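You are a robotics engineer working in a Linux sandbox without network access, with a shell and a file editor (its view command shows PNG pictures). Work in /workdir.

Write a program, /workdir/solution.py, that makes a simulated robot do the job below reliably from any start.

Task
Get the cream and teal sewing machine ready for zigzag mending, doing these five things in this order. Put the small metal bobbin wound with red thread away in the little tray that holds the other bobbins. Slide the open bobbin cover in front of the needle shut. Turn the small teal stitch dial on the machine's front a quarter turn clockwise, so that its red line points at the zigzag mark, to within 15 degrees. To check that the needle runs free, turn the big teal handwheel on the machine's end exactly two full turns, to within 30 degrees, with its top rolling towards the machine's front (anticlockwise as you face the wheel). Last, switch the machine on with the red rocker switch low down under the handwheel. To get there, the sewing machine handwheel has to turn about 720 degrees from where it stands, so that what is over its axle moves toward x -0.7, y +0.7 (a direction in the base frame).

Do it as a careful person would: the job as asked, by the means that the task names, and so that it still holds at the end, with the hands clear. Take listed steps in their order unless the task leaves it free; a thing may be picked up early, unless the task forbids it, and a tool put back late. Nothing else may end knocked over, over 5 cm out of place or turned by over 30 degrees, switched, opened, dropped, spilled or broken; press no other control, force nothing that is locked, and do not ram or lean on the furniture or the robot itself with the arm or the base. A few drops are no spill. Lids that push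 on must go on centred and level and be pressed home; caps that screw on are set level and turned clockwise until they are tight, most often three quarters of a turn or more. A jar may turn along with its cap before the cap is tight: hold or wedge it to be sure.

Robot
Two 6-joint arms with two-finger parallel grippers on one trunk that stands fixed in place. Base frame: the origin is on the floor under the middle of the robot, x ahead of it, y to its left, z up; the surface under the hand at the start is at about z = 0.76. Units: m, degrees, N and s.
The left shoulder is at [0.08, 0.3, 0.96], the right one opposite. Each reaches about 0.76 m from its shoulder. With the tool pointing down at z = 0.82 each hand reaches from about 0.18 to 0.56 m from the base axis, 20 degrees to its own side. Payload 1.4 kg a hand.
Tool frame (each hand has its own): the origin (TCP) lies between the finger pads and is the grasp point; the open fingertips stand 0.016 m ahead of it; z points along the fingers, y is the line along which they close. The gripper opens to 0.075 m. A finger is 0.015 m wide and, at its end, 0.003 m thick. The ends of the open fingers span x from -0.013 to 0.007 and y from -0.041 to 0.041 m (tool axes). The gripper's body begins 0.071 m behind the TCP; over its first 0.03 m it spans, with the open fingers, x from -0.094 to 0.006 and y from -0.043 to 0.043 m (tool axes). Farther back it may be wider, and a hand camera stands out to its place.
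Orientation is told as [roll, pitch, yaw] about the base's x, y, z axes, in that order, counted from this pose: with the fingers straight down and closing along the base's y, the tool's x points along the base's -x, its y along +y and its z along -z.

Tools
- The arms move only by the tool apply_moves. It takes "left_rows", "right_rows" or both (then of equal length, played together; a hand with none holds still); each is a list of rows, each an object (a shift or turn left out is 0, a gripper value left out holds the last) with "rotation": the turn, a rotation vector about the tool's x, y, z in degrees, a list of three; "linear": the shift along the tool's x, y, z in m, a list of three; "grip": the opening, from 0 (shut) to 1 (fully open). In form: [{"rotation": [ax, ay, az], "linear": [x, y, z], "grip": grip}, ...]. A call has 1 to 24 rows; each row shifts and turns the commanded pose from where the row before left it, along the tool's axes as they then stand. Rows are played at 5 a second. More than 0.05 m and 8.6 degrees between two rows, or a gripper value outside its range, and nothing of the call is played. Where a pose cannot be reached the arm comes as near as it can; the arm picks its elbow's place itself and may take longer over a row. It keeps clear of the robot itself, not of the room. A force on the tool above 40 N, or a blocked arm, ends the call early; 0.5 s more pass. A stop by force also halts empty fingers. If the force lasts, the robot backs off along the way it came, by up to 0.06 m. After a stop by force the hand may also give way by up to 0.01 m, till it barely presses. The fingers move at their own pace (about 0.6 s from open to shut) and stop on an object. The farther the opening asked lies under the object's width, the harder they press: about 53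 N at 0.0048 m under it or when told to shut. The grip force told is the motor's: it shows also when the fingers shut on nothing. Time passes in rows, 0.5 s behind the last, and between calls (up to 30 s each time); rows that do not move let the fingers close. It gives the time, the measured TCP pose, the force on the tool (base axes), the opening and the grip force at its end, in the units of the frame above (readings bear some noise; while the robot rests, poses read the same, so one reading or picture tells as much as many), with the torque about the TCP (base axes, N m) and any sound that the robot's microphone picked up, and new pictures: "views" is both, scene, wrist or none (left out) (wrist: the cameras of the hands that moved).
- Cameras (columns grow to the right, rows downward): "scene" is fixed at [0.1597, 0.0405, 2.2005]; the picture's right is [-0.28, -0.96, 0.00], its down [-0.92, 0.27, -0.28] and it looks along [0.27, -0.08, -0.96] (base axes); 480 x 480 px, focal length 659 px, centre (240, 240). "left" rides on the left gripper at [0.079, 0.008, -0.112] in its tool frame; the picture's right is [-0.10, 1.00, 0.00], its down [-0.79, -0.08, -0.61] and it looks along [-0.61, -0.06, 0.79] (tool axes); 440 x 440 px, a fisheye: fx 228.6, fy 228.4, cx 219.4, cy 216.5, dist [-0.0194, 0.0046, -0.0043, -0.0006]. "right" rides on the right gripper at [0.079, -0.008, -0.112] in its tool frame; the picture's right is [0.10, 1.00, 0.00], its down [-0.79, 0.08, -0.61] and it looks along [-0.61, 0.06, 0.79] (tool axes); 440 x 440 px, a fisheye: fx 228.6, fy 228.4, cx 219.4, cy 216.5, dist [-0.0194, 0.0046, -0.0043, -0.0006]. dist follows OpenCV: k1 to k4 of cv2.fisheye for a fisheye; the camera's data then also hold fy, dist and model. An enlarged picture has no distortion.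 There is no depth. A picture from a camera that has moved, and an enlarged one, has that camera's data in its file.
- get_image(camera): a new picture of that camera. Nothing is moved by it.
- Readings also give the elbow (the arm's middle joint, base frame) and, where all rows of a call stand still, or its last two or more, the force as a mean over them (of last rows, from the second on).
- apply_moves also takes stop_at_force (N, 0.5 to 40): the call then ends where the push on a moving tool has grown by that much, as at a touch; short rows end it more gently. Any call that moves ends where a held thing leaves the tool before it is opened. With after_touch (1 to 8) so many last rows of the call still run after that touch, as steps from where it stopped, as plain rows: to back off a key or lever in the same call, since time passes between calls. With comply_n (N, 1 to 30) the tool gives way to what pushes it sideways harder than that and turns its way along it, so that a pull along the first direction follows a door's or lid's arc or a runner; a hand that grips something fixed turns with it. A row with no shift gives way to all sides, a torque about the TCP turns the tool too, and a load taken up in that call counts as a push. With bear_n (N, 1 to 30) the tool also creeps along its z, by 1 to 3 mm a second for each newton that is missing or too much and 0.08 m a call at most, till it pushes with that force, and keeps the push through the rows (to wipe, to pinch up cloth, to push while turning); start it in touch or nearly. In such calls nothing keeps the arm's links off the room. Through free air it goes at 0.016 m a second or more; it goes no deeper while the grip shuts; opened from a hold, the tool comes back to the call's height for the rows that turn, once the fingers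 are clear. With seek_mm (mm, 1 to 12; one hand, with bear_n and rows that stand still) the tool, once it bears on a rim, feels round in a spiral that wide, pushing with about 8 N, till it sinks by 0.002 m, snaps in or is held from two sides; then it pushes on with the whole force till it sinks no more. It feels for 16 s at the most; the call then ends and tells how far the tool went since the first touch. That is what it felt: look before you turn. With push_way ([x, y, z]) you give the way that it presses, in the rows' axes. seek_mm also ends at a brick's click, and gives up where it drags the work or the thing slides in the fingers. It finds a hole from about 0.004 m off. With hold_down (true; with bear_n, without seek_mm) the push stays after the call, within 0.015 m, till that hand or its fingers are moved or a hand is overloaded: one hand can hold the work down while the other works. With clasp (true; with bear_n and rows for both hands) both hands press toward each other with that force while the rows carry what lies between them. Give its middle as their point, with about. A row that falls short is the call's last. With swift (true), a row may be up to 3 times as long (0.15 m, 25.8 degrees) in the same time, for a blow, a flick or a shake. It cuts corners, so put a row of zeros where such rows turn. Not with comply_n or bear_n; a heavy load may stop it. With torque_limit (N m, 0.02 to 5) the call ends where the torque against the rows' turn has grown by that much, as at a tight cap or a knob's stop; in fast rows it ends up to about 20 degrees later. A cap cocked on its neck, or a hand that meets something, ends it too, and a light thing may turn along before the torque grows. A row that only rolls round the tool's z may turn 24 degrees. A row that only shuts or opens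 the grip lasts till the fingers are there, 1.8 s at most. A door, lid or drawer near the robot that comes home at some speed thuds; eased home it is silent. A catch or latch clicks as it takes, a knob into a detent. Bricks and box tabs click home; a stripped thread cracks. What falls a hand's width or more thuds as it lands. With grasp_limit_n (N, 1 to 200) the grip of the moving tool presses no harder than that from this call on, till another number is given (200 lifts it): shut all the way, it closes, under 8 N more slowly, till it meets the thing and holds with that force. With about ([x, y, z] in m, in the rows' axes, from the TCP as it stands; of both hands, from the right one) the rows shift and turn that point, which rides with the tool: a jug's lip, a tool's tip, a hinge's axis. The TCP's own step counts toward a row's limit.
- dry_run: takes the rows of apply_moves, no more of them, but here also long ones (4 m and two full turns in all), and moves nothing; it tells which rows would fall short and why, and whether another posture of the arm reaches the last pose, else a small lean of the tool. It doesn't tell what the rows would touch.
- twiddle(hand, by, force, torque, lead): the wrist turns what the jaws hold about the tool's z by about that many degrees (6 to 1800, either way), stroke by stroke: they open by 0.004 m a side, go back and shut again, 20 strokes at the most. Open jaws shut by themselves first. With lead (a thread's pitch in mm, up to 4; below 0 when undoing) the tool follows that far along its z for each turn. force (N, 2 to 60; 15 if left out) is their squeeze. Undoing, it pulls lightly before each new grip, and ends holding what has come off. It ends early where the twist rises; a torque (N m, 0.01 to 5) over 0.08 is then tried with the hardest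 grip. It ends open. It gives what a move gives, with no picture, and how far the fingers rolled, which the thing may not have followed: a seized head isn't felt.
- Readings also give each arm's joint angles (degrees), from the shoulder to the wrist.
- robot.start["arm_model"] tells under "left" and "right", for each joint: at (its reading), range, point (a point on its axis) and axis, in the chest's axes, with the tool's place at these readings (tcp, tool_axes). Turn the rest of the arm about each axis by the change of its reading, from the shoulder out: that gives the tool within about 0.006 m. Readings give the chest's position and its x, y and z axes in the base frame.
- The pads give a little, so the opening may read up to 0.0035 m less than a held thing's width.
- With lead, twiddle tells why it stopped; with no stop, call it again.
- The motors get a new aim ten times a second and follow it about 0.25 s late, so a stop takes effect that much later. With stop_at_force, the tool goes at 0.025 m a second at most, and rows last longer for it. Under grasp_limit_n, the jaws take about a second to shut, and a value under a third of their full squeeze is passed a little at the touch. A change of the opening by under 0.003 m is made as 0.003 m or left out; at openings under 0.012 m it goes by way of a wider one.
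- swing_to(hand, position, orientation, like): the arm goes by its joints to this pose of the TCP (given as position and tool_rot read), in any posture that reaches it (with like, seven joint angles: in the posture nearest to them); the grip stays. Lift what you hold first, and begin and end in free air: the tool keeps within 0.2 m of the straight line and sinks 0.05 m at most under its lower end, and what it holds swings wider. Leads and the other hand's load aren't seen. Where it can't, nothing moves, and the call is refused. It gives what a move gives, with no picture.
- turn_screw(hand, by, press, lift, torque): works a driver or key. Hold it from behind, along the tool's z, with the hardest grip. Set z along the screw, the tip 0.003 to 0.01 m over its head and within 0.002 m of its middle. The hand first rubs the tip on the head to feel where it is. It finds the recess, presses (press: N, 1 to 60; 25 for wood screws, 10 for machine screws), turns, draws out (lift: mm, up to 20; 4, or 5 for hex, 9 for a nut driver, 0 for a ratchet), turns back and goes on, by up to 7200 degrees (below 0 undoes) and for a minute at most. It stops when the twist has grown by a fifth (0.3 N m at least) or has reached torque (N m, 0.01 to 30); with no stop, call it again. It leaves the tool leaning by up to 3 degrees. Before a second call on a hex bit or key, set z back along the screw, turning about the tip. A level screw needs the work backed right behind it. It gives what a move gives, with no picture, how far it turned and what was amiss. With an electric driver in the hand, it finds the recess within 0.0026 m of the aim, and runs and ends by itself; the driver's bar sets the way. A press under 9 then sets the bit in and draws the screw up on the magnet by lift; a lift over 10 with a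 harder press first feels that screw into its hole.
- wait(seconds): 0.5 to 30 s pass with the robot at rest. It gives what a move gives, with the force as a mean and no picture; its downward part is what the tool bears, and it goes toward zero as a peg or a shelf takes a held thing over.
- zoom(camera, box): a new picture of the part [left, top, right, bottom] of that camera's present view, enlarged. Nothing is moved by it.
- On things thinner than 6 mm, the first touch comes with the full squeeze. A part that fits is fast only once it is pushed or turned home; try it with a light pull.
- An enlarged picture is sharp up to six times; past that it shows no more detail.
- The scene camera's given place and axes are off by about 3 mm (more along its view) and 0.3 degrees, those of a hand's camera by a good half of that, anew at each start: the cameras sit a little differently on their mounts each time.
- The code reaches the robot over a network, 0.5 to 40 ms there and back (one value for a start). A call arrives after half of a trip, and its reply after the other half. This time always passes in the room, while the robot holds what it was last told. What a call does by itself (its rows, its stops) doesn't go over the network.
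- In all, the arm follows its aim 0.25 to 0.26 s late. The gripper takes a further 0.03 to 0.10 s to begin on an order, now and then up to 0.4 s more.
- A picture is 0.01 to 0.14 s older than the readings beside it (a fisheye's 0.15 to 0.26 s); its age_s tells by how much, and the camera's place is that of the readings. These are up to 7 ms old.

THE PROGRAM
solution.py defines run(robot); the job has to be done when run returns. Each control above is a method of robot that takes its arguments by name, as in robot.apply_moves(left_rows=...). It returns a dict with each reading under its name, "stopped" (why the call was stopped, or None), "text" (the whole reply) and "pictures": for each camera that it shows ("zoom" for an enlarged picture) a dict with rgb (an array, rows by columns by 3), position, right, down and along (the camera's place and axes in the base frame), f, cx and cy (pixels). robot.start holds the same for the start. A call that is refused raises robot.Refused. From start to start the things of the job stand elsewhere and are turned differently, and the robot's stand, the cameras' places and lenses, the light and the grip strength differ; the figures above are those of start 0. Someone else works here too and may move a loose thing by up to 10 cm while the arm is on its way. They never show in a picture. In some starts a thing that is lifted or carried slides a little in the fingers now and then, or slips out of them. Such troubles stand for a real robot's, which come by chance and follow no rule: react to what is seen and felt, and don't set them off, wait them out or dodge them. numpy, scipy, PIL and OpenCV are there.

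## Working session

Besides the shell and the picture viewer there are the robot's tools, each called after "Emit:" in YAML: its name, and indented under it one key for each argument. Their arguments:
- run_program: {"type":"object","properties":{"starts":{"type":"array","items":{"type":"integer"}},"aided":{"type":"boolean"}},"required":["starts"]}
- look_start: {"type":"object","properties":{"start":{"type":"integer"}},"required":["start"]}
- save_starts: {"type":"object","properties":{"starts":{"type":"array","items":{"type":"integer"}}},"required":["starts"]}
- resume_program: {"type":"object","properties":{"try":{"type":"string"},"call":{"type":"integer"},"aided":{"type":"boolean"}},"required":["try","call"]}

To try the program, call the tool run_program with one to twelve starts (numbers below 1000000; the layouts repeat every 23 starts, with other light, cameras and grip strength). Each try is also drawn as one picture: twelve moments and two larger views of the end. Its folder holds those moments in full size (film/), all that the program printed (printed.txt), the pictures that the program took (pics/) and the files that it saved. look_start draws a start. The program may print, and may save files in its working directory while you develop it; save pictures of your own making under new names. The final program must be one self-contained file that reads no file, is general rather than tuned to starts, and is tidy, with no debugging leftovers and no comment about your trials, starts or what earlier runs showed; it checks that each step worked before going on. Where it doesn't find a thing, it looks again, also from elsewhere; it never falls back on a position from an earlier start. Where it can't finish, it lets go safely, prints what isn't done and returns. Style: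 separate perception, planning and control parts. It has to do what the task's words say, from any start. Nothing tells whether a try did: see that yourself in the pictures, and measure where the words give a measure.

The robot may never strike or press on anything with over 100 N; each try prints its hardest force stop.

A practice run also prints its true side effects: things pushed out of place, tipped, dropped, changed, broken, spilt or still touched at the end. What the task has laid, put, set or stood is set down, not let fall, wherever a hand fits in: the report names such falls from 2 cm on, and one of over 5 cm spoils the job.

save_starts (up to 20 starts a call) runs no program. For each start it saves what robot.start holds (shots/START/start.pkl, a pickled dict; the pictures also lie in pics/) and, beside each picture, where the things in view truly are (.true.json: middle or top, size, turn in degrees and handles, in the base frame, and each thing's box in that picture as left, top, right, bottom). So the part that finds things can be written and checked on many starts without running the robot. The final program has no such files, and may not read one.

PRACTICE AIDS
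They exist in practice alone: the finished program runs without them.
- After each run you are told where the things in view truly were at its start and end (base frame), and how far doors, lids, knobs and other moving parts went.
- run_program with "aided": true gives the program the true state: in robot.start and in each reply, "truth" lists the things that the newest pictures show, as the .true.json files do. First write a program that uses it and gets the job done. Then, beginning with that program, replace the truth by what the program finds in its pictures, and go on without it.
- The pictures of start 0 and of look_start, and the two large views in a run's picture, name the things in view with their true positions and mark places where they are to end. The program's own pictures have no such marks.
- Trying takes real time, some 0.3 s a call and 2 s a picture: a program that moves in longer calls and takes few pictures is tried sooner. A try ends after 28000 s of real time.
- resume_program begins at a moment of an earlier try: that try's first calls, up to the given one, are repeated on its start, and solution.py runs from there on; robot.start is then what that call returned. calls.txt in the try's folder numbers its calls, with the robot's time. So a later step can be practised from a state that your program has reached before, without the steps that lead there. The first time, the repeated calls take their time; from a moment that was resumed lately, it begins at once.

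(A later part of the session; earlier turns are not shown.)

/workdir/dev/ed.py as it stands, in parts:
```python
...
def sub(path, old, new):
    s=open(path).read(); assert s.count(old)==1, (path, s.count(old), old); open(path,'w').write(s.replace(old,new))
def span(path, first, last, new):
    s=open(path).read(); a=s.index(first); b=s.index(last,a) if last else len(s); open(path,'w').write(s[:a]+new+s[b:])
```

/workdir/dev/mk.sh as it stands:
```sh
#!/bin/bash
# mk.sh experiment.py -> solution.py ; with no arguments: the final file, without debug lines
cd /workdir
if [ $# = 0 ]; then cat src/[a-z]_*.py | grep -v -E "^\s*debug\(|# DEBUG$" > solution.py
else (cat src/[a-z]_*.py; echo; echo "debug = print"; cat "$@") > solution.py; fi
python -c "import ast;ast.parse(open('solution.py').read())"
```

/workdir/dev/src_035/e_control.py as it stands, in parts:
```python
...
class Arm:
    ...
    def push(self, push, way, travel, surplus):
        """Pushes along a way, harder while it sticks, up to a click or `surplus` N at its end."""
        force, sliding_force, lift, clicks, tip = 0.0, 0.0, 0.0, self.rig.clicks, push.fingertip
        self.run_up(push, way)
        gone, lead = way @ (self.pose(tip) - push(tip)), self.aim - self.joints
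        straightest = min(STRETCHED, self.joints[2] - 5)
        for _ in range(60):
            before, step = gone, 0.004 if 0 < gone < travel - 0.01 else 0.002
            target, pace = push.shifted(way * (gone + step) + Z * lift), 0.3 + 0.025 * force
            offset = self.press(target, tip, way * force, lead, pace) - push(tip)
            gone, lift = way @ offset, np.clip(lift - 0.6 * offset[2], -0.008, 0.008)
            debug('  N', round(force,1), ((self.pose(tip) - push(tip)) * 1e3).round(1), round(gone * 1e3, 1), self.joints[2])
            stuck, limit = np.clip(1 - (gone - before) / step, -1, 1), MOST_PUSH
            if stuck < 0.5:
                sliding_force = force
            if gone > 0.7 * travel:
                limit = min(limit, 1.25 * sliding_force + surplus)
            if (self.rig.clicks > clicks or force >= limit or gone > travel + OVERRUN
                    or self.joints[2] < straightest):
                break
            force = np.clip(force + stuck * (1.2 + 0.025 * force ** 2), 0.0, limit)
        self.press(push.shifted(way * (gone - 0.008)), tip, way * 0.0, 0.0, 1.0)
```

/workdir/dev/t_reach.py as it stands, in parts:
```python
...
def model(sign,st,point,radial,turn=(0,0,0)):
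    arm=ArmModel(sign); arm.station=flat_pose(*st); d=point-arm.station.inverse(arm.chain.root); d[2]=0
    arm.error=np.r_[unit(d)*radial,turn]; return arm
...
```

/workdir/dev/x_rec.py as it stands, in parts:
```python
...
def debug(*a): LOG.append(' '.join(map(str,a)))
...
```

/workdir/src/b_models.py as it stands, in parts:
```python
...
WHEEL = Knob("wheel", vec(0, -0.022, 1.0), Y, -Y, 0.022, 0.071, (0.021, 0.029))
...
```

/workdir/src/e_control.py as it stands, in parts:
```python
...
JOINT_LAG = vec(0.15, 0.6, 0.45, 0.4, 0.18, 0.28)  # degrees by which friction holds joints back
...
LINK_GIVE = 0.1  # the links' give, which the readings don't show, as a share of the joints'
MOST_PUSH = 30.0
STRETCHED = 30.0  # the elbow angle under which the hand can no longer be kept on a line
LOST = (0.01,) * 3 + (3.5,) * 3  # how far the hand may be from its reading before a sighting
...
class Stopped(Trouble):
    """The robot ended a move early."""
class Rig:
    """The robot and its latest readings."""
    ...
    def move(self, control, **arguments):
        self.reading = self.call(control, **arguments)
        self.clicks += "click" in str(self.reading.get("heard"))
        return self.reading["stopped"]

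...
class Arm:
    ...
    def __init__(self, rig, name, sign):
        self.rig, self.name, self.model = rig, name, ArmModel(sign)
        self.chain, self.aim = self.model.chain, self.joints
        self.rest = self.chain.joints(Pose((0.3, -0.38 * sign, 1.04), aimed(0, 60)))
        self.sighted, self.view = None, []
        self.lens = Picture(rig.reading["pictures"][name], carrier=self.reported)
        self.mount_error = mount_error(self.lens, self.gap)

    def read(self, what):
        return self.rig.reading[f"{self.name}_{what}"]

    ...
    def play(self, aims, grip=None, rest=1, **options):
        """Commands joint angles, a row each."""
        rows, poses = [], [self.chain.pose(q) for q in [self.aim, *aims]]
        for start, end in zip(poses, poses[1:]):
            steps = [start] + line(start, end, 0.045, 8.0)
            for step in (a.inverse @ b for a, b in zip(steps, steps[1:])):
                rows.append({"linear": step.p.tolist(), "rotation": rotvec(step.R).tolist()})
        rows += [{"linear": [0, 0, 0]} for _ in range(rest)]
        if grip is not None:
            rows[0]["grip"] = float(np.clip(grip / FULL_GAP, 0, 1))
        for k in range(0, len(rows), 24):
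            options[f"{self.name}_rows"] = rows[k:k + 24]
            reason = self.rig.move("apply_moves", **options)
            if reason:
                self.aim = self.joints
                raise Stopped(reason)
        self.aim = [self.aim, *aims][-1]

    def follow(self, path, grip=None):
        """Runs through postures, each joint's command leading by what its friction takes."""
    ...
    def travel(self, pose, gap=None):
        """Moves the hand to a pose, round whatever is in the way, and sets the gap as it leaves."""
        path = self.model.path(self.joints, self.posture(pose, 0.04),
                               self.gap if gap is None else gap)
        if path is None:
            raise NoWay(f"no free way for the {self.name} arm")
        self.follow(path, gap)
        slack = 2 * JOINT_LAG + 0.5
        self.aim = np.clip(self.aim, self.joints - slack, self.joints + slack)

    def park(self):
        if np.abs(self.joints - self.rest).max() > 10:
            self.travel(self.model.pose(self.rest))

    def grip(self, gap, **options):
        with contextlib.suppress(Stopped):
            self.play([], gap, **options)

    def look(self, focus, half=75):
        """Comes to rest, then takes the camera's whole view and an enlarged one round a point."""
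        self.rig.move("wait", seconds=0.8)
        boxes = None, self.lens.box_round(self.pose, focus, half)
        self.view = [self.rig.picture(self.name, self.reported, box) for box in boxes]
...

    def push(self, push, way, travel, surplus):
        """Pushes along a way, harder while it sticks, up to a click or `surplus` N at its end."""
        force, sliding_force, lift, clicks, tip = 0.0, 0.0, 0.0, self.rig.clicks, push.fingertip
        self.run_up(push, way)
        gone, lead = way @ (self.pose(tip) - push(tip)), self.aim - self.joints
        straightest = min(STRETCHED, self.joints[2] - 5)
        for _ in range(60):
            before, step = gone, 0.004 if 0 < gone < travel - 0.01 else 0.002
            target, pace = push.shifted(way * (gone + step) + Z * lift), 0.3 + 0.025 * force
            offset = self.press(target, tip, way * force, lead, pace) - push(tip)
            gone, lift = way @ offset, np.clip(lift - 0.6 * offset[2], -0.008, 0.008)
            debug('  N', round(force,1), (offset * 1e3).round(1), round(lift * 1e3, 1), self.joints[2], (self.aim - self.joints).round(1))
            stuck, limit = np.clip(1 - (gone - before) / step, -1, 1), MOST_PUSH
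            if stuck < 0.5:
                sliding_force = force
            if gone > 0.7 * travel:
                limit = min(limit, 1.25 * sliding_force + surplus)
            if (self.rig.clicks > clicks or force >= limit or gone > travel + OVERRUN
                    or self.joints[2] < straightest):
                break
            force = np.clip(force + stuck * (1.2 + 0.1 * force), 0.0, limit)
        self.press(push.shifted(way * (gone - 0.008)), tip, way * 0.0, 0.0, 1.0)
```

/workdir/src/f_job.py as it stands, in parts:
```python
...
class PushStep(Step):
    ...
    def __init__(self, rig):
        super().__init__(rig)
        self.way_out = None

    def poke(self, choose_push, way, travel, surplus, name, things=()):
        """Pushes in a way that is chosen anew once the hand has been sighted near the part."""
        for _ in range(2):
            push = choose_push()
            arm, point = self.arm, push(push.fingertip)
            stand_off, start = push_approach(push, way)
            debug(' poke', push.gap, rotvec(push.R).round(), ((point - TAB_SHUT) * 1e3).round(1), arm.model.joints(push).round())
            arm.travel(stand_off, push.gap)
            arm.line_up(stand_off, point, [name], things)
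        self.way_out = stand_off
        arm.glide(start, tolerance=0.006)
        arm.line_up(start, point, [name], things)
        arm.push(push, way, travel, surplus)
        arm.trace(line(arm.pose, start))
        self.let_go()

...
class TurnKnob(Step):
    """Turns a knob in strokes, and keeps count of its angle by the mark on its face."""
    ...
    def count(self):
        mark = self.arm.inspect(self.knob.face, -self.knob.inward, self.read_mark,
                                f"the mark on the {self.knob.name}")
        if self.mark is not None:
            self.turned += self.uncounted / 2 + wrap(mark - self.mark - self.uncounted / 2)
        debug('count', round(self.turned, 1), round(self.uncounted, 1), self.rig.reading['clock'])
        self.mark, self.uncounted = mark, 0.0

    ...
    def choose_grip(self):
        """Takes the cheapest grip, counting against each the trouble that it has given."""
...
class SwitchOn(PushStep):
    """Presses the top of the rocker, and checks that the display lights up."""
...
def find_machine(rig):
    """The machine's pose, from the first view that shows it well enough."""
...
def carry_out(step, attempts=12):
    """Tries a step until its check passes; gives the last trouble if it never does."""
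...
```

```bash
cd /workdir && cat src/a_geometry.py src/b_models.py; for f in x8 x13 x10 x_rec ed; do echo "=== $f"; cat dev/$f.py; done
```

```text
"""Gets the sewing machine ready for zigzag mending.

Parts: geometry and models, perception, planning, control, and the job itself.
Units are metres and degrees. The machine frame lies on the floor under the root of
the handwheel: x points from the machine's front to its back, y to the needle end.
"""
import collections
import contextlib
import copy
import itertools
import math
from dataclasses import dataclass, field, replace

import cv2
import numpy as np
from scipy.spatial.transform import Rotation

# --------------------------------------------------------------------------------------
# Geometry
# --------------------------------------------------------------------------------------

X, Y, Z = np.eye(3)


def vec(*values):
    return np.array(values, float)


def norm(v):
    return float(np.linalg.norm(v))


def unit(v):
    return np.asarray(v, float) / norm(v)


def rot(rotvec):
    """The matrix of a rotation vector."""
    return cv2.Rodrigues(np.radians(np.asarray(rotvec, float)))[0]


def rotvec(matrix):
    return Rotation.from_matrix(matrix).as_rotvec(degrees=True)


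def wrap(angle, period=360.0):
    return (angle + period / 2) % period - period / 2


class Pose:
    """A place and an orientation; `a @ b` chains two, `a(points)` maps points."""

    def __init__(self, p=(0, 0, 0), R=None):
        self.p = np.asarray(p, float)
        self.R = np.eye(3) if R is None else R

    def __matmul__(self, other):
        return Pose(self.R @ other.p + self.p, self.R @ other.R)

    def __call__(self, points):
        return np.asarray(points, float) @ self.R.T + self.p

    @property
    def inverse(self):
        return Pose(-self.R.T @ self.p, self.R.T)

    @property
    def yaw(self):
        return math.degrees(math.atan2(self.R[1, 0], self.R[0, 0]))

    def shifted(self, shift):
        return Pose(self.p + shift, self.R)

    def nudged(self, twist):
        """Shifted by twist[:3] and turned about its own origin by twist[3:], in outer axes."""
        return Pose(self.p + twist[:3], rot(twist[3:]) @ self.R)

    def twist_to(self, other):
        return np.r_[other.p - self.p, rotvec(other.R @ self.R.T)]

    def turned_about(self, point, turn):
        R = rot(turn)
        return Pose(point + R @ (self.p - point), R @ self.R)


def flat_pose(x, y, yaw):
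    return Pose((x, y, 0), rot(Z * yaw))


def rounded_box(low, high, radius=0.0):
    """Points whose convex hull is a box with rounded edges."""
    low, high = np.asarray(low, float) + radius, np.asarray(high, float) - radius
    octant = [unit(d) for d in itertools.product(range(3), repeat=3) if max(d) == 2]
    points = []
    for upper in itertools.product((False, True), repeat=3):
        corner, signs = np.where(upper, high, low), np.where(upper, 1, -1)
        points += [corner + radius * signs * d for d in octant] if radius else [corner]
    return np.array(points)


def turned_shape(centre, axis, profile, sides=32):
    """Points on a body of revolution; the profile lists (distance along the axis, radius)."""
    u = X if abs(axis[0]) < 0.5 else Y
    angles = np.arange(sides)[:, None] * 2 * np.pi / sides
    ring = np.cos(angles) * u + np.sin(angles) * np.cross(axis, u)
    return np.vstack([np.asarray(centre) + along * axis + r * ring for along, r in profile])


def box_distance(points, low, high):
    """Signed distance of points from a box, negative inside."""
    out = np.maximum(np.asarray(low) - points, points - np.asarray(high))
    return np.linalg.norm(np.maximum(out, 0), axis=-1) + np.minimum(out.max(axis=-1), 0)

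# --------------------------------------------------------------------------------------
# Models of the things of the job
# --------------------------------------------------------------------------------------

DESK = 0.76
WOOD = vec(1.25, 1.0, 0.73)


def tint(rgb):
    """Green against red: teal is well above 0, cream near 0, wood below, red far below."""
    return (rgb[..., 1] - rgb[..., 0]) / (rgb[..., 1] + rgb[..., 0] + 10)


def darkness(rgb):
    return -np.log(np.maximum(rgb.max(axis=-1), 0) + 8)


def blueness(rgb):
    """Blue against red: cream is a little below 0, wood well below."""
    return (rgb[..., 2] - rgb[..., 0]) / (rgb[..., 2] + rgb[..., 0] + 10)


@dataclass(eq=False)
class Part:
    """A convex shape whose outline, within `zone`, shows as a step of `contrast` in a cue."""
    name: str
    points: np.ndarray
    contrast: float
    inside: tuple = (-np.inf, np.inf)
    landmark: bool = False
    cue: object = tint
    zone: tuple = ((-np.inf,) * 3, (np.inf,) * 3)


@dataclass(eq=False)
class Thing:
    """A rigid body; `slack` is how unsure its pose is along and about x, y and z."""
    parts: list
    pose: Pose = field(default_factory=Pose)
    slack: tuple = (0,) * 6
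    blockers: tuple = ()


@dataclass(eq=False)
class Knob:
    """A round teal control that is to be turned about `axis`; its face bears a radial mark."""
    name: str
    face: np.ndarray
    inward: np.ndarray
    axis: np.ndarray
    height: float
    width: float
    mark_radii: tuple


TEAL, PALE_TEAL, RED = (0.06, 1.0), (0.02, 1.0), (-1.0, -0.25)

WHEEL = Knob("wheel", vec(0, -0.022, 1.0), Y, -Y, 0.022, 0.071, (0.021, 0.029))
DIAL = Knob("dial", vec(-0.0897, 0.057, 0.96), X, X, 0.019, 0.037, (0.008, 0.014))
SWITCH_TOP = vec(-0.0203, -0.009, 0.817)
DISPLAY = vec(-0.0712, 0.032, 0.8742), vec(-0.0711, 0.082, 0.8962)
TAB_SHUT = vec(-0.1105, 0.34, 0.834)
COVER_TRAVEL = 0.042
TRAY_HALF = vec(0.075, 0.045)
TRAY_INNER_HALF = vec(0.070, 0.040)
TRAY_FLOOR, TRAY_RIM = DESK + 0.004, DESK + 0.012
BOBBIN_RADIUS, BOBBIN_HEIGHT = 0.0106, 0.0115

MACHINE_BOXES = {
    "bed": ((-0.096, 0.0, DESK), (0.095, 0.42, 0.84)),
    "pillar": ((-0.071, 0.0, 0.83), (0.071, 0.116, 1.052)),
    "arm": ((-0.056, 0.1, 0.97), (0.059, 0.305, 1.052)),
    "head": ((-0.061, 0.296, 0.91), (0.059, 0.39, 1.052)),
    "top": ((-0.068, 0.098, 1.0), (0.036, 0.33, 1.072)),
    "wheel": ((-0.033, -0.022, 0.967), (0.033, 0.0, 1.033)),
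    "dial": ((-0.09, 0.039, 0.942), (-0.07, 0.075, 0.978)),
    "cover": ((-0.152, 0.318, 0.828), (-0.09, 0.362, 0.842)),
}


def make_machine():
    wheel = turned_shape((0, 0, 1.0), Y, [(-0.0012, 0.0354), (-0.0186, 0.0354), (-0.0222, 0.0318)])
    dial = turned_shape((0, 0.057, 0.96), X,
                        [(-0.0705, 0.0186), (-0.0883, 0.0186), (-0.0896, 0.0173)])
    ring = turned_shape((0.014, 0.1193, 0), Z, [(1.0503, 0.0202), (1.0705, 0.0202)])
    button = turned_shape((0, 0.338, 0.95), X, [(-0.056, 0.0085), (-0.0615, 0.0085)])
    head = rounded_box((-0.0563, 0.2956, 0.9106), (0.059, 0.3815, 1.0519), 0.0199)
    slider = rounded_box((-0.0677, 0.2263, 1.0036), (-0.055, 0.2377, 1.0184), 0.0015)
    plate = rounded_box((-0.047, 0.2997, 0.8393), (0.042, 0.3803, 0.8394))
    bed = rounded_box((-0.0957, 0.0, 0.7667), (0.094, 0.42, 0.8405), 0.0072)
    rocker = Pose((-0.0205, -0.004, 0.8054), rot(7 * X))(
        rounded_box((-0.0085, -0.0036, -0.0156), (0.0085, 0.0, 0.0156), 0.0015))
    rocker = np.vstack([rocker, rocker * (1, 0, 1) + (0, -0.001, 0.0005)])
    parts = [Part("wheel", wheel, 0.11, PALE_TEAL, True, zone=((-1, -1, 0), (1, -0.003, 2))),
             Part("dial", dial, 0.17, TEAL, True),
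             Part("head", head, 0.17, TEAL, True), Part("ring", ring, 0.17, TEAL),
             Part("slider", slider, 0.17), Part("button", button, -0.25),
             Part("display", rounded_box(*DISPLAY), 0.06), Part("plate", plate, 0.2, cue=darkness),
             Part("bed", bed, 0.15, (-0.2, 0.1), cue=blueness),
             Part("switch", rocker, -0.4, RED, True)]
    insets = {"bed": 0.008, "pillar": 0.004, "arm": 0.004, "head": 0.018}
    return Thing(parts, blockers=tuple((np.add(MACHINE_BOXES[name][0], inset),
                                        np.subtract(MACHINE_BOXES[name][1], inset))
                                       for name, inset in insets.items()))


def make_cover(opening, slack):
    tab = rounded_box(TAB_SHUT + (0, -0.015, -0.006), TAB_SHUT + (0.013, 0.015, 0.006), 0.002)
    return Thing([Part("tab", tab, 0.17, TEAL, True)], Pose(-X * opening), (slack, 0, 0, 0, 0, 0))


def make_tray(pose, slack):
    corner, points = 0.0081, []
    for z, inset in ((TRAY_RIM, 0.0019), (TRAY_RIM - 0.0019, 0), (DESK + 0.0005, 0.0016)):
        for signs in itertools.product((-1, 1), repeat=2):
            for a in np.linspace(0, np.pi / 2, 5):
                edge = TRAY_HALF + 0.0002 - corner + (corner - inset) * vec(np.cos(a), np.sin(a))
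                points.append([*(edge * signs), z])
    return Thing([Part("tray", np.array(points), 0.18, (-0.22, 0.15), True, blueness)], pose,
                 (slack, slack, 0, 0, 0, 500 * slack))


def make_bobbin(pose):
    """The red bobbin; its pose is that of its middle, with z along its axle."""
    top, under = BOBBIN_HEIGHT / 2, BOBBIN_HEIGHT / 2 - 0.0012

    def disc(radius, *heights):
        return turned_shape((0, 0, 0), Z, [(height, radius) for height in heights], 16)

    return Thing([Part("flange", disc(BOBBIN_RADIUS, under, top), 0.1, (-0.22, 0.1)),
                  Part("thread", disc(0.0098, -under, under), -0.3, RED),
                  Part("hole", disc(0.003, top), -0.25)], pose, (0.004, 0.004, 0.0007, 0, 0, 10))


def make_fingers(gap):
    """The ends of both fingers, in tool axes."""
    profile = [(0.0041, 0.016, 0.0025), (0.0067, 0.0134, 0.0025), (-0.0058, 0.016, 0.0025),
               (0.0044, -0.014, 0.0094), (-0.031, -0.014, 0.0094)]
    shapes = [np.array([(x, side * (gap / 2 + y), z) for x, z, thickness in profile
                        for y in (0.0003, thickness)]) for side in (-1, 1)]
    zone = ((-0.02, -0.1, -0.004), (0.1, 0.1, 0.1))
    return Thing([Part("finger", shape, 0.5, cue=darkness, zone=zone) for shape in shapes])


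def hand_hulls(gap):
    """Convex shapes that together cover the hand, in tool axes."""
    profile = [(-0.009, 0.0165, 0.004), (0.007, 0.0165, 0.004),
               (0.007, -0.06, 0.022), (-0.08, -0.06, 0.022)]
    fingers = [np.array([(x, side * (gap / 2 + y), z) for x, z, thickness in profile
                         for y in (0, thickness)]) for side in (-1, 1)]
    half = max(0.043, gap / 2 + 0.024)
    return fingers + [rounded_box((-0.094, -half, -0.095), (0.008, half, -0.06)),
                      rounded_box((-0.075, -0.032, -0.2), (-0.012, 0.032, -0.09))]


=== x8

def _tinit(self,*a):
    import traceback
    Exception.__init__(self,*a); debug('RAISED',a[0][:30],'>'.join(f.name for f in traceback.extract_stack()[-8:-1]))
Trouble.__init__=_tinit
=== x13

def run(robot):
    global SWITCH_TOP, MOST_PUSH
    rig=Rig(robot); station=find_machine(rig)
    for arm in rig.arms: arm.model.station=station
    w=TurnKnob(rig,"wheel",WHEEL,720,12,False); w.choose_grip(); w.count()
    top=SWITCH_TOP; SWITCH_TOP=top-Z*0.016; MOST_PUSH=22
    carry_out(SwitchOn(rig),1)
    SWITCH_TOP=top
    carry_out(SwitchOn(rig),4)
=== x10

def _tinit(self,*a):
    import traceback
    Exception.__init__(self,*a); debug('RAISED',a[0][:30],'>'.join(f.name for f in traceback.extract_stack()[-8:-1]))
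Trouble.__init__=_tinit
def run(robot):
    rig=Rig(robot); station=find_machine(rig)
    for arm in rig.arms: arm.model.station=station
    rig.arms[1].park(); rig.arms[0].find_bearings(); carry_out(ShutCover(rig))
    rig.arms[0].park(); rig.arms[1].find_bearings(); carry_out(SwitchOn(rig))
    for arm in rig.arms: arm.park()
=== x_rec

import pickle
np.set_printoptions(precision=4, suppress=True, linewidth=160)
LOG=[]
def debug(*a): LOG.append(' '.join(map(str,a)))
_print=print
def print(*a,**k): debug(*a); _print(*a,**k)
class Recorder:
    def __init__(s,robot): s._r=robot; s.start=robot.start; s.Refused=robot.Refused; s.log=[]
    def __getattr__(s,name):
        def f(**k):
            r=getattr(s._r,name)(**k); s.log.append((name,k,r))
            if r.get('stopped'): print('STOP',len(s.log),r['stopped'])
            if name=='apply_moves' and r.get('heard'): debug('HEARD',len(s.log),r['heard'])
            return r
        return f
    def save(s):
        open('log.txt','w').write('\n'.join(LOG)+'\n')
        def small(r):
            r=dict(r); r['pictures']={n:{**p,'rgb':cv2.imencode('.png',np.asarray(p['rgb'],np.uint8))[1]} for n,p in r.get('pictures',{}).items()}; return r
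        pickle.dump([('start',{},small(s.start))]+[(n,k,small(r)) for n,k,r in s.log],open('rec.pkl','wb'))
main=run
def run(robot):
    import traceback
    rec=Recorder(robot)
    global debug
    debug=lambda *a: LOG.append('%4d '%len(rec.log)+' '.join(map(str,a)))
    try: main(rec)
    except Exception: print(traceback.format_exc()[-900:])
    finally: rec.save()
=== ed
B,C,D,E,F=['/workdir/src/'+n for n in('b_models.py','c_perception.py','d_planning.py','e_control.py','f_job.py')]; A='/workdir/src/a_geometry.py'
def sub(path, old, new):
    s=open(path).read(); assert s.count(old)==1, (path, s.count(old), old); open(path,'w').write(s.replace(old,new))
def span(path, first, last, new):
    s=open(path).read(); a=s.index(first); b=s.index(last,a) if last else len(s); open(path,'w').write(s[:a]+new+s[b:])
```

```bash
cd /workdir && mkdir -p dev/src_038 && cp src/*.py dev/src_038/ && python - <<'EOF'
exec(open('dev/ed.py').read())
sub(E,"force + stuck * (1.2 + 0.1 * force)","force + stuck * (1.2 + 0.025 * force ** 2)")
sub(E,"""        self.sighted, self.view = None, []
""","""        self.sighted, self.view, self.adrift = None, [], False
""")
sub(E,"""                self.aim = self.joints
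                raise Stopped(reason)""","""                self.aim, self.adrift = self.joints, True
                raise Stopped(reason)""")
sub(E,"""        self.follow(path, gap)
        slack = 2 * JOINT_LAG + 0.5
        self.aim = np.clip(self.aim, self.joints - slack, self.joints + slack)
""","""        self.follow(path, gap)
        slack = 2 * JOINT_LAG + 0.5
        debug('  T', (self.aim - self.joints).round(1), self.adrift)
        self.aim = np.clip(self.aim, self.joints - slack, self.joints + slack)
        if self.adrift:
            with contextlib.suppress(Trouble):
                self.anchor()

    def anchor(self):
        \"\"\"Commands the present pose outright, since a stop leaves the command unknown.\"\"\"
        aim = self.joints
        self.rig.move("swing_to", hand=self.name, position=list(self.read("position")),
                      orientation=list(self.read("tool_rot")), like=list(self.read("joint angles")))
        self.aim, self.adrift = aim, False
        debug('  A', (self.aim - self.joints).round(1), self.rig.reading['text'][:200])
""")
EOF
dev/mk.sh dev/x13.py dev/x_rec.py
```

```text
(no output)
```

Emit:
run_program:
  starts: [35,32]
  aided: true

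```text
start 35: the program ran to its end; ended at 127 s after 104 calls; force stops 0; side effects: none; picture: runs/039_start35/film.png
truly, at the start (base frame, m): bobbin middle [0.53, 0.213, 0.766], turned -133.0 degrees; bobbin tray top [0.52, 0.32, 0.763], turned 180.0 degrees; sewing machine bobbin cover middle [0.643, 0.29, 0.837], slid to 0.042 (shut 0.0, open 0.042); sewing machine stitch dial middle [0.69, 0.007, 0.96], turned to 0.0 degrees (shut 0.0, open 180.0); sewing machine handwheel middle [0.77, -0.062, 1.0], turned to -0.0 degrees (shut 0.0, open 360.0); sewing machine power switch middle [0.75, -0.054, 0.805], turned to -7.0 degrees (shut -7.0, open 7.0); bobbin middle [0.469, 0.3, 0.77], turned 90.0 degrees; bobbin middle [0.469, 0.34, 0.77], turned 90.0 degrees; bobbin middle [0.503, 0.34, 0.77], turned 90.0 degrees; thread spool middle [0.512, -0.22, 0.786], turned -180.0 degrees; bobbin tray middle [0.52, 0.32, 0.766], turned 180.0 degrees; bobbin middle [0.537, 0.3, 0.77], turned 90.0 degrees; bobbin middle [0.537, 0.34, 0.77], turned 90.0 degrees; bobbin middle [0.571, 0.3, 0.77], turned 90.0 degrees; bobbin middle [0.571, 0.34, 0.77], turned 90.0 degrees; thread spool middle [0.532, -0.17, 0.786], turned -180.0 degrees
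truly, at the end (base frame, m): bobbin middle [0.53, 0.213, 0.766], turned -133.0 degrees; bobbin tray top [0.52, 0.32, 0.763], turned 180.0 degrees; sewing machine bobbin cover middle [0.643, 0.29, 0.837], slid to 0.042 (shut 0.0, open 0.042); sewing machine stitch dial middle [0.69, 0.007, 0.96], turned to 0.0 degrees (shut 0.0, open 180.0); sewing machine handwheel middle [0.77, -0.062, 1.0], turned to 0.0 degrees (shut 0.0, open 360.0); sewing machine power switch middle [0.75, -0.054, 0.805], turned to 7.0 degrees (shut -7.0, open 7.0); sewing machine middle [0.77, 0.16, 0.915], turned -90.0 degrees; sewing machine speed slider middle [0.71, 0.182, 1.011], slid to 0.0 (shut 0.0, open 0.05); thread spool middle [0.512, -0.12, 0.786], turned -180.0 degrees; thread spool middle [0.532, -0.17, 0.786], turned -180.0 degrees; sewing machine start button middle [0.712, 0.288, 0.95], slid to -0.0 (shut 0.0, open 0.002); thread spool middle [0.512, -0.22, 0.786], turned -180.0 degrees; pin cushion middle [0.652, -0.258, 0.78]; sewing machine needle bar middle [0.76, 0.289, 0.892], slid to 0.0 (shut 0.0, open 0.011); bobbin middle [0.469, 0.34, 0.77], turned 90.0 degrees; bobbin middle [0.469, 0.3, 0.77], turned 90.0 degrees
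truly, parts that move: sewing machine bobbin cover slides from 0 (shut) to 42 (open) mm: 42 at the start, 42 to 42 on the way, 42 at the end; sewing machine stitch dial turns from 0 (shut) to 180 (open) degrees: 0 at the start, 0 to 0 on the way, 0 at the end; sewing machine handwheel turns from 0 (shut) to 360 (open) degrees: -0 at the start, -0 to -0 on the way, 0 at the end; sewing machine power switch turns from -7 (shut) to 7 (open) degrees: -7 at the start, -7 to 7 on the way, 7 at the end; sewing desk right top drawer slides from 0 (shut) to 343 (open) mm: 0 at the start, 0 to 0 on the way, 0 at the end; sewing machine speed slider slides from 0 (shut) to 50 (open) mm: 0 at the start, 0 to 0 on the way, 0 at the end; sewing machine start button slides from 0 (shut) to 2 (open) mm: -0 at the start, -0 to -0 on the way, -0 at the end; sewing machine needle bar slides from 0 (shut) to 11 (open) mm: 0 at the start, 0 to 0 on the way, 0 at the end
STOP 47 stopped in row 3 (right hand): the arm was blocked (hand on something outside); the commanded pose is now the measured one
Trying to switch the machine on: stopped in row 3 (right hand): the arm was blocked (hand on something outside); the commanded pose is now the measured one.
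STOP 97 stopped in row 4 (right hand): the arm was blocked (hand on something outside); the commanded pose is now the measured one
Trying to switch the machine on: stopped in row 4 (right hand): the arm was blocked (hand on something outside); the commanded pose is now the measured one.

start 32: the program ran to its end; ended at 125 s after 104 calls; force stops 0; side effects: none; picture: runs/039_start32/film.png
truly, at the start (base frame, m): bobbin middle [0.544, 0.181, 0.766], turned -101.0 degrees; bobbin tray top [0.52, 0.32, 0.763], turned 180.0 degrees; sewing machine bobbin cover middle [0.643, 0.29, 0.837], slid to 0.042 (shut 0.0, open 0.042); sewing machine stitch dial middle [0.69, 0.007, 0.96], turned to 0.0 degrees (shut 0.0, open 180.0); sewing machine handwheel middle [0.77, -0.062, 1.0], turned to -0.0 degrees (shut 0.0, open 360.0); sewing machine power switch middle [0.75, -0.054, 0.805], turned to -7.0 degrees (shut -7.0, open 7.0); bobbin middle [0.469, 0.3, 0.77], turned 90.0 degrees; bobbin middle [0.469, 0.34, 0.77], turned 90.0 degrees; bobbin middle [0.503, 0.34, 0.77], turned 90.0 degrees; thread spool middle [0.512, -0.22, 0.786], turned -180.0 degrees; bobbin tray middle [0.52, 0.32, 0.766], turned 180.0 degrees; bobbin middle [0.537, 0.3, 0.77], turned 90.0 degrees; bobbin middle [0.537, 0.34, 0.77], turned 90.0 degrees; bobbin middle [0.571, 0.3, 0.77], turned 90.0 degrees; thread spool middle [0.532, -0.17, 0.786], turned -180.0 degrees; bobbin middle [0.571, 0.34, 0.77], turned 90.0 degrees
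truly, at the end (base frame, m): bobbin middle [0.544, 0.181, 0.766], turned -101.0 degrees; bobbin tray top [0.52, 0.32, 0.763], turned 180.0 degrees; sewing machine bobbin cover middle [0.643, 0.29, 0.837], slid to 0.042 (shut 0.0, open 0.042); sewing machine stitch dial middle [0.69, 0.007, 0.96], turned to 0.0 degrees (shut 0.0, open 180.0); sewing machine handwheel middle [0.77, -0.062, 1.0], turned to 0.0 degrees (shut 0.0, open 360.0); sewing machine power switch middle [0.75, -0.054, 0.805], turned to 7.0 degrees (shut -7.0, open 7.0); sewing machine middle [0.77, 0.16, 0.915], turned -90.0 degrees; sewing machine speed slider middle [0.71, 0.182, 1.011], slid to 0.0 (shut 0.0, open 0.05); thread spool middle [0.512, -0.12, 0.786], turned -180.0 degrees; thread spool middle [0.532, -0.17, 0.786], turned -180.0 degrees; thread spool middle [0.512, -0.22, 0.786], turned -180.0 degrees; sewing machine start button middle [0.712, 0.288, 0.95], slid to -0.0 (shut 0.0, open 0.002); pin cushion middle [0.652, -0.258, 0.78]; sewing machine needle bar middle [0.76, 0.289, 0.892], slid to 0.0 (shut 0.0, open 0.011); sewing machine presser foot middle [0.776, 0.29, 0.89], slid to 0.0119 (shut 0.0, open 0.012); bobbin middle [0.469, 0.34, 0.77], turned 90.0 degrees
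truly, parts that move: sewing machine bobbin cover slides from 0 (shut) to 42 (open) mm: 42 at the start, 42 to 42 on the way, 42 at the end; sewing machine stitch dial turns from 0 (shut) to 180 (open) degrees: 0 at the start, 0 to 0 on the way, 0 at the end; sewing machine handwheel turns from 0 (shut) to 360 (open) degrees: -0 at the start, -0 to -0 on the way, 0 at the end; sewing machine power switch turns from -7 (shut) to 7 (open) degrees: -7 at the start, -7 to 7 on the way, 7 at the end; sewing desk right top drawer slides from 0 (shut) to 343 (open) mm: 0 at the start, 0 to 0 on the way, 0 at the end; sewing machine speed slider slides from 0 (shut) to 50 (open) mm: 0 at the start, 0 to 0 on the way, 0 at the end; sewing machine start button slides from 0 (shut) to 2 (open) mm: -0 at the start, -0 to -0 on the way, -0 at the end; sewing machine needle bar slides from 0 (shut) to 11 (open) mm: 0 at the start, 0 to 0 on the way, 0 at the end
STOP 48 stopped in row 3 (right hand): the arm was blocked (hand on something outside); the commanded pose is now the measured one
Trying to switch the machine on: stopped in row 3 (right hand): the arm was blocked (hand on something outside); the commanded pose is now the measured one.
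```

```bash
cd /workdir && for s in 35 32; do echo == $s; grep -v "  R " runs/039_start$s/log.txt | cut -c1-170 | tail -45; done
```

```text
== 35
  40   N 3.7 [ 1.1 -0.  -1. ] 1.9 47.3 [ 2.   0.6 -0.4 -0.6 -2.7  0.7]
  42   N 5.0 [ 1.4  0.1 -1.2] 2.6 47.2 [ 2.6  0.5 -0.4 -0.7 -3.6  0.8]
  44   N 6.7 [ 1.5  0.1 -1.4] 3.5 47.1 [ 3.4  0.3 -0.4 -0.9 -4.8  1. ]
  46   N 9.0 [ 1.4  0.5 -1.8] 4.6 47.2 [ 4.5  0.2 -0.6 -0.9 -6.3  1.4]
  47 STOP 47 stopped in row 3 (right hand): the arm was blocked (hand on something outside); the commanded pose is now the measured one
  47 Trying to switch the machine on: stopped in row 3 (right hand): the arm was blocked (hand on something outside); the commanded pose is now the measured one.
  48  poke 0.0 [-15. 115.  49.] [  90.2 -349.9  -12.1] [ 11.  78.  41. -10.  57.  17.]
  49   T [-0.3 -0.7  2.  -0.5  1.6 -0.3] True
  50   A [-0.1 -0.1  0.1  0.1  0.   0. ] clock: 67.3
left_position: [0.2988, 0.3807, 1.04]
left_tool_rot: [0.2, -30.0, 0.1]
left_wrist_force: [0.2, 0.2, -0.6]
left_wrist_torque: [0.02, -0.02, 0.02]
left_finger_gap: 0.0751
left_finger_force: 
  53   V ['switch'] True 77/0.89 0.41 [-2.   2.8 -1. ] [ 0.2  0.3  0.1  4.3  1.  -0.2] 43.6
  55  poke 0.0 [-15. 115.  49.] [  90.2 -349.9  -12.1] [10. 78. 40. -9. 57. 17.]
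  56   T [ 0.   0.7  0.7 -0.5 -0.2  0.2] False
  59   V ['switch'] True 78/0.90 0.22 [ 0.6 -1.7  1.6] [ 0.3  0.4  0.   4.3  1.  -0.2] 43.6
  63   V ['switch'] True 79/0.91 0.22 [-0.8  1.7 -1. ] [ 0.3  0.3 -0.   4.6  1.  -0.3] 45.0
  69   V ['switch'] True 77/0.87 0.24 [ 1.1 -2.7 -0. ] [ 0.3  0.3 -0.   4.7  1.  -0.3] 44.1
  78   N 0.0 [-0.2 -1.1 -1.3] 0.8 40.8 [ 0.1  0.6 -0.5  0.4  0.2  0.2]
  80   N 0.0 [-0.3 -0.8 -1.4] 1.6 40.9 [ 0.2  0.8 -1.1  0.8  0.3  0.3]
  82   N 1.0 [-0.3 -0.3 -2. ] 2.8 40.4 [ 0.7  0.5 -0.6  0.1 -0.5  0.3]
  84   N 2.0 [-0.7 -0.1 -2.2] 4.1 40.5 [ 1.1  0.6 -0.8 -0.2 -1.3  0.5]
  86   N 3.1 [-0.4 -0.2 -2.3] 5.5 39.9 [ 1.7  0.3 -0.2 -0.8 -1.9  0.6]
  88   N 4.6 [-0.3  0.5 -4.4] 8.0 39.8 [ 2.3 -0.2 -0.1 -0.5 -2.8  0.8]
  90   N 5.6 [-1.2  0.3 -4.2] 8.0 39.9 [ 2.8 -0.2 -0.4 -1.  -3.5  1.1]
  92   N 7.6 [-0.5  0.6 -4.8] 8.0 39.9 [ 3.7 -0.3 -0.4 -1.  -4.7  1.4]
  94   N 9.9 [-0.5  1.2 -4.9] 8.0 39.6 [ 4.7 -0.4 -0.2 -1.5 -6.1  2.1]
  96   N 12.5 [-0.1  1.  -5.2] 8.0 39.3 [ 6.  -0.4 -0.1 -2.  -7.6  2.3]
  97 STOP 97 stopped in row 4 (right hand): the arm was blocked (hand on something outside); the commanded pose is now the measured one
  97 HEARD 97 click
  97 Trying to switch the machine on: stopped in row 4 (right hand): the arm was blocked (hand on something outside); the commanded pose is now the measured one.
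 100   T [ 0.   3.5 -3.9  1.8  2.6 -1.2] True
 101   A [-0.1  0.   0.  -0.1 -0.1 -0.1] clock: 125.1
left_position: [0.2986, 0.381, 1.0396]
left_tool_rot: [0.1, -30.0, 0.1]
left_wrist_force: [0.6, 0.7, -0.5]
left_wrist_torque: [0.02, 0.01, 0.03]
left_finger_gap: 0.0751
left_finger_force:
 104   V ['display', 'dial'] True 107/0.96 1.0 [-0.7  2.1  0.7] [ 0.3  0.3 -0.   4.7  1.  -0.3] 87.2
 104 display [0.4275 0.5111 0.5804] 1.0
 104 done switch the machine on 126.5
== 32
  10   T [ 0.2  0.4  1.3 -1.2  0.3  0.4] False
  13   V ['switch'] True 75/0.85 1.0 [2.4 0.3 1.9] [-0.   0.3  0.2  2.9  1.1  2. ] 47.4
  15  poke 0.0 [-20. 116.  32.] [  90.2 -348.9  -27.7] [15. 76. 43. -6. 71.  4.]
  16   T [ 0.2 -0.8  0.5 -0.2  0.3 -0.1] False
  19   V ['switch'] True 75/0.86 0.23 [ 0.2 -0.1 -1.3] [-0.2  0.2  0.2  2.7  0.8  2.2] 49.8
  24   V ['switch'] True 74/0.83 0.25 [-0.2 -0.1  0.6] [-0.3  0.2  0.1  2.9  0.6  2.1] 48.1
  33   N 0.0 [ 1.5 -0.6 -0.8] 0.5 43.4 [ 0.1  0.6 -0.3  0.5 -0.1  0.3]
  35   N 0.3 [ 1.4 -0.  -0.5] 0.8 43.2 [ 0.3  0.7 -0.4  0.4 -0.2  0.3]
  37   N 1.2 [ 1.7  0.1 -0.8] 1.2 42.5 [ 0.8  0.4  0.2 -0.3 -0.9  0.4]
  39   N 2.4 [ 2.1  0.2 -1.3] 2.0 42.5 [ 1.3  0.4  0.1 -0.2 -1.9  0.6]
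  41   N 3.6 [ 1.9  0.1 -1.3] 2.8 42.1 [ 1.9  0.1  0.4 -0.9 -2.8  0.7]
  43   N 5.1 [ 2.5  0.6 -2.3] 4.2 42.5 [ 2.6 -0.  -0.  -0.2 -3.8  0.9]
  45   N 6.5 [ 1.9  0.5 -2.2] 5.5 42.3 [ 3.2 -0.2  0.  -1.  -4.8  1.2]
  47   N 8.8 [ 1.8  0.7 -2.2] 6.8 42.3 [ 4.3 -0.3 -0.  -1.1 -6.3  1.4]
  48 STOP 48 stopped in row 3 (right hand): the arm was blocked (hand on something outside); the commanded pose is now the measured one
  48 Trying to switch the machine on: stopped in row 3 (right hand): the arm was blocked (hand on something outside); the commanded pose is now the measured one.
  49  poke 0.0 [-10. 115.  46.] [  90.2 -350.2  -12.1] [ 12.  76.  45. -12.  64.  18.]
  50   T [-0.2 -0.6  1.9 -0.9  1.7 -0.2] True
  51   A [ 0.   0.   0.1 -0.1  0.   0. ] clock: 68.2
left_position: [0.2988, 0.3797, 1.039]
left_tool_rot: [0.2, -30.0, 0.1]
left_wrist_force: [-1.1, 0.6, 0.1]
left_wrist_torque: [0.03, 0.03, -0.01]
left_finger_gap: 0.075
left_finger_force: 
  54   V ['switch'] True 77/0.89 0.37 [-0.8  3.2  0.6] [-0.3  0.2  0.1  3.   0.6  2.1] 47.8
  59   V ['switch'] True 76/0.87 0.24 [ 0.2  0.4 -1.3] [-0.3  0.2  0.1  3.2  0.6  2. ] 50.6
  61  poke 0.0 [-10. 115.  46.] [  90.2 -350.2  -12.1] [ 12.  76.  45. -12.  63.  18.]
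  62   T [-0.1 -0.7 -0.4  0.  -0.2  0.1] False
  65   V ['switch'] True 74/0.86 0.22 [ 0.2 -1.6 -0.1] [-0.2  0.2  0.1  3.2  0.5  2. ] 51.0
  70   V ['switch'] True 77/0.87 0.25 [ 0.6 -2.   1. ] [-0.2  0.2  0.1  3.2  0.5  2. ] 48.8
  79   N 0.0 [ 0.1 -0.9  0.1] -0.0 45.1 [ 0.2  0.6 -0.1 -0.   0.2 -0. ]
  81   N 0.0 [ 0.1 -0.5 -0.2] 0.0 45.1 [ 0.4  0.9 -0.5  0.  -0.  -0. ]
  83   N 1.0 [ 0.6 -0.4 -0.2] 0.2 44.8 [ 0.9  0.7 -0.3 -0.3 -0.6  0.1]
  85   N 2.1 [ 1.  -0.1 -1.1] 0.9 45.1 [ 1.4  0.7 -0.6  0.2 -1.6  0.3]
  87   N 3.3 [ 1.1 -0.1 -1.3] 1.6 45.1 [ 1.9  0.6 -0.7  0.1 -2.3  0.6]
  89   N 4.7 [ 1.1 -0.  -1.2] 2.4 44.9 [ 2.5  0.5 -0.5 -0.3 -3.2  0.8]
  91   N 6.4 [ 1.3  0.3 -1.2] 3.1 44.9 [ 3.3  0.5 -0.6 -0.4 -4.2  1. ]
  93   N 8.3 [ 1.8  0.4 -0.8] 3.6 44.6 [ 4.3  0.3 -0.4 -0.7 -5.3  1.3]
  94 HEARD 94 click
  95   N 11.1 [ 2.1  2.6 -0.2] 3.7 44.5 [ 5.4  0.1 -0.4 -0.8 -6.8  1.9]
 101   T [-0.1  0.9 -0.3 -0.2 -0.1 -0.5] False
 104   V ['display', 'dial'] True 98/0.94 1.0 [-0.2  4.4 -1.1] [-0.3  0.1  0.1  3.3  0.5  2. ] 81.6
 104 display [0.3029 0.4114 0.4751] 1.0
 104 done switch the machine on 125.0
```

```bash
cd /workdir && python - <<'EOF'
exec(open('dev/ed.py').read())
sub(E,"""    def push(self, push, way, travel, surplus):
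        \"\"\"Pushes along a way, harder while it sticks, up to a click or `surplus` N at its end.\"\"\"
""","""    def push(self, push, way, travel, surplus, leap):
        \"\"\"Pushes along a way, harder while it sticks, up to a click or `surplus` N at its end.

        Above a light push the force grows by an extra `leap` N a step.
        \"\"\"
""")
sub(E,"""            force = np.clip(force + stuck * (1.2 + 0.025 * force ** 2), 0.0, limit)
""","""            rise = 1.2 + 0.025 * force ** 2 + (leap if force > LIGHT_PUSH else 0.0)
            force = np.clip(force + stuck * rise, 0.0, limit)
""")
sub(E,"MOST_PUSH = 30.0\n","LIGHT_PUSH, MOST_PUSH = 6.0, 30.0\n")
sub(E,"""        if self.adrift:
            with contextlib.suppress(Trouble):
                self.anchor()
""","""        if self.adrift:
            self.anchor()
""")
span(E,"    def anchor(self):","    def park(self):",'''    def anchor(self):
        """Commands the present pose outright, since a stop leaves the command unknown."""
        present = self.joints
        with contextlib.suppress(Trouble):
            self.rig.move("swing_to", hand=self.name, position=list(self.read("position")),
                          orientation=list(self.read("tool_rot")),
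                          like=list(self.read("joint angles")))
            self.aim, self.adrift = present, False

''')
sub(F,"""        self.way_out = None

    def poke""","""        self.way_out, self.leap = None, 0.0

    def poke""")
sub(F,"""        arm.push(push, way, travel, surplus)
""","""        try:
            arm.push(push, way, travel, surplus, self.leap)
        except Stopped:  # a hand that stays put under a slowly growing push counts as blocked
            self.leap += 7.0
""")
EOF
cat > dev/x14.py <<'EOF'

def run(robot):
    global SWITCH_TOP
    rig=Rig(robot); station=find_machine(rig)
    for arm in rig.arms: arm.model.station=station
    w=TurnKnob(rig,"wheel",WHEEL,720,12,False); w.choose_grip(); w.count()
    top=SWITCH_TOP; SWITCH_TOP=top-Z*0.016
    s=SwitchOn(rig)
    carry_out(s,4)
    SWITCH_TOP=top; s.leap=14
    carry_out(s,4)
EOF
dev/mk.sh dev/x14.py dev/x_rec.py
```

```text
(no output)
```

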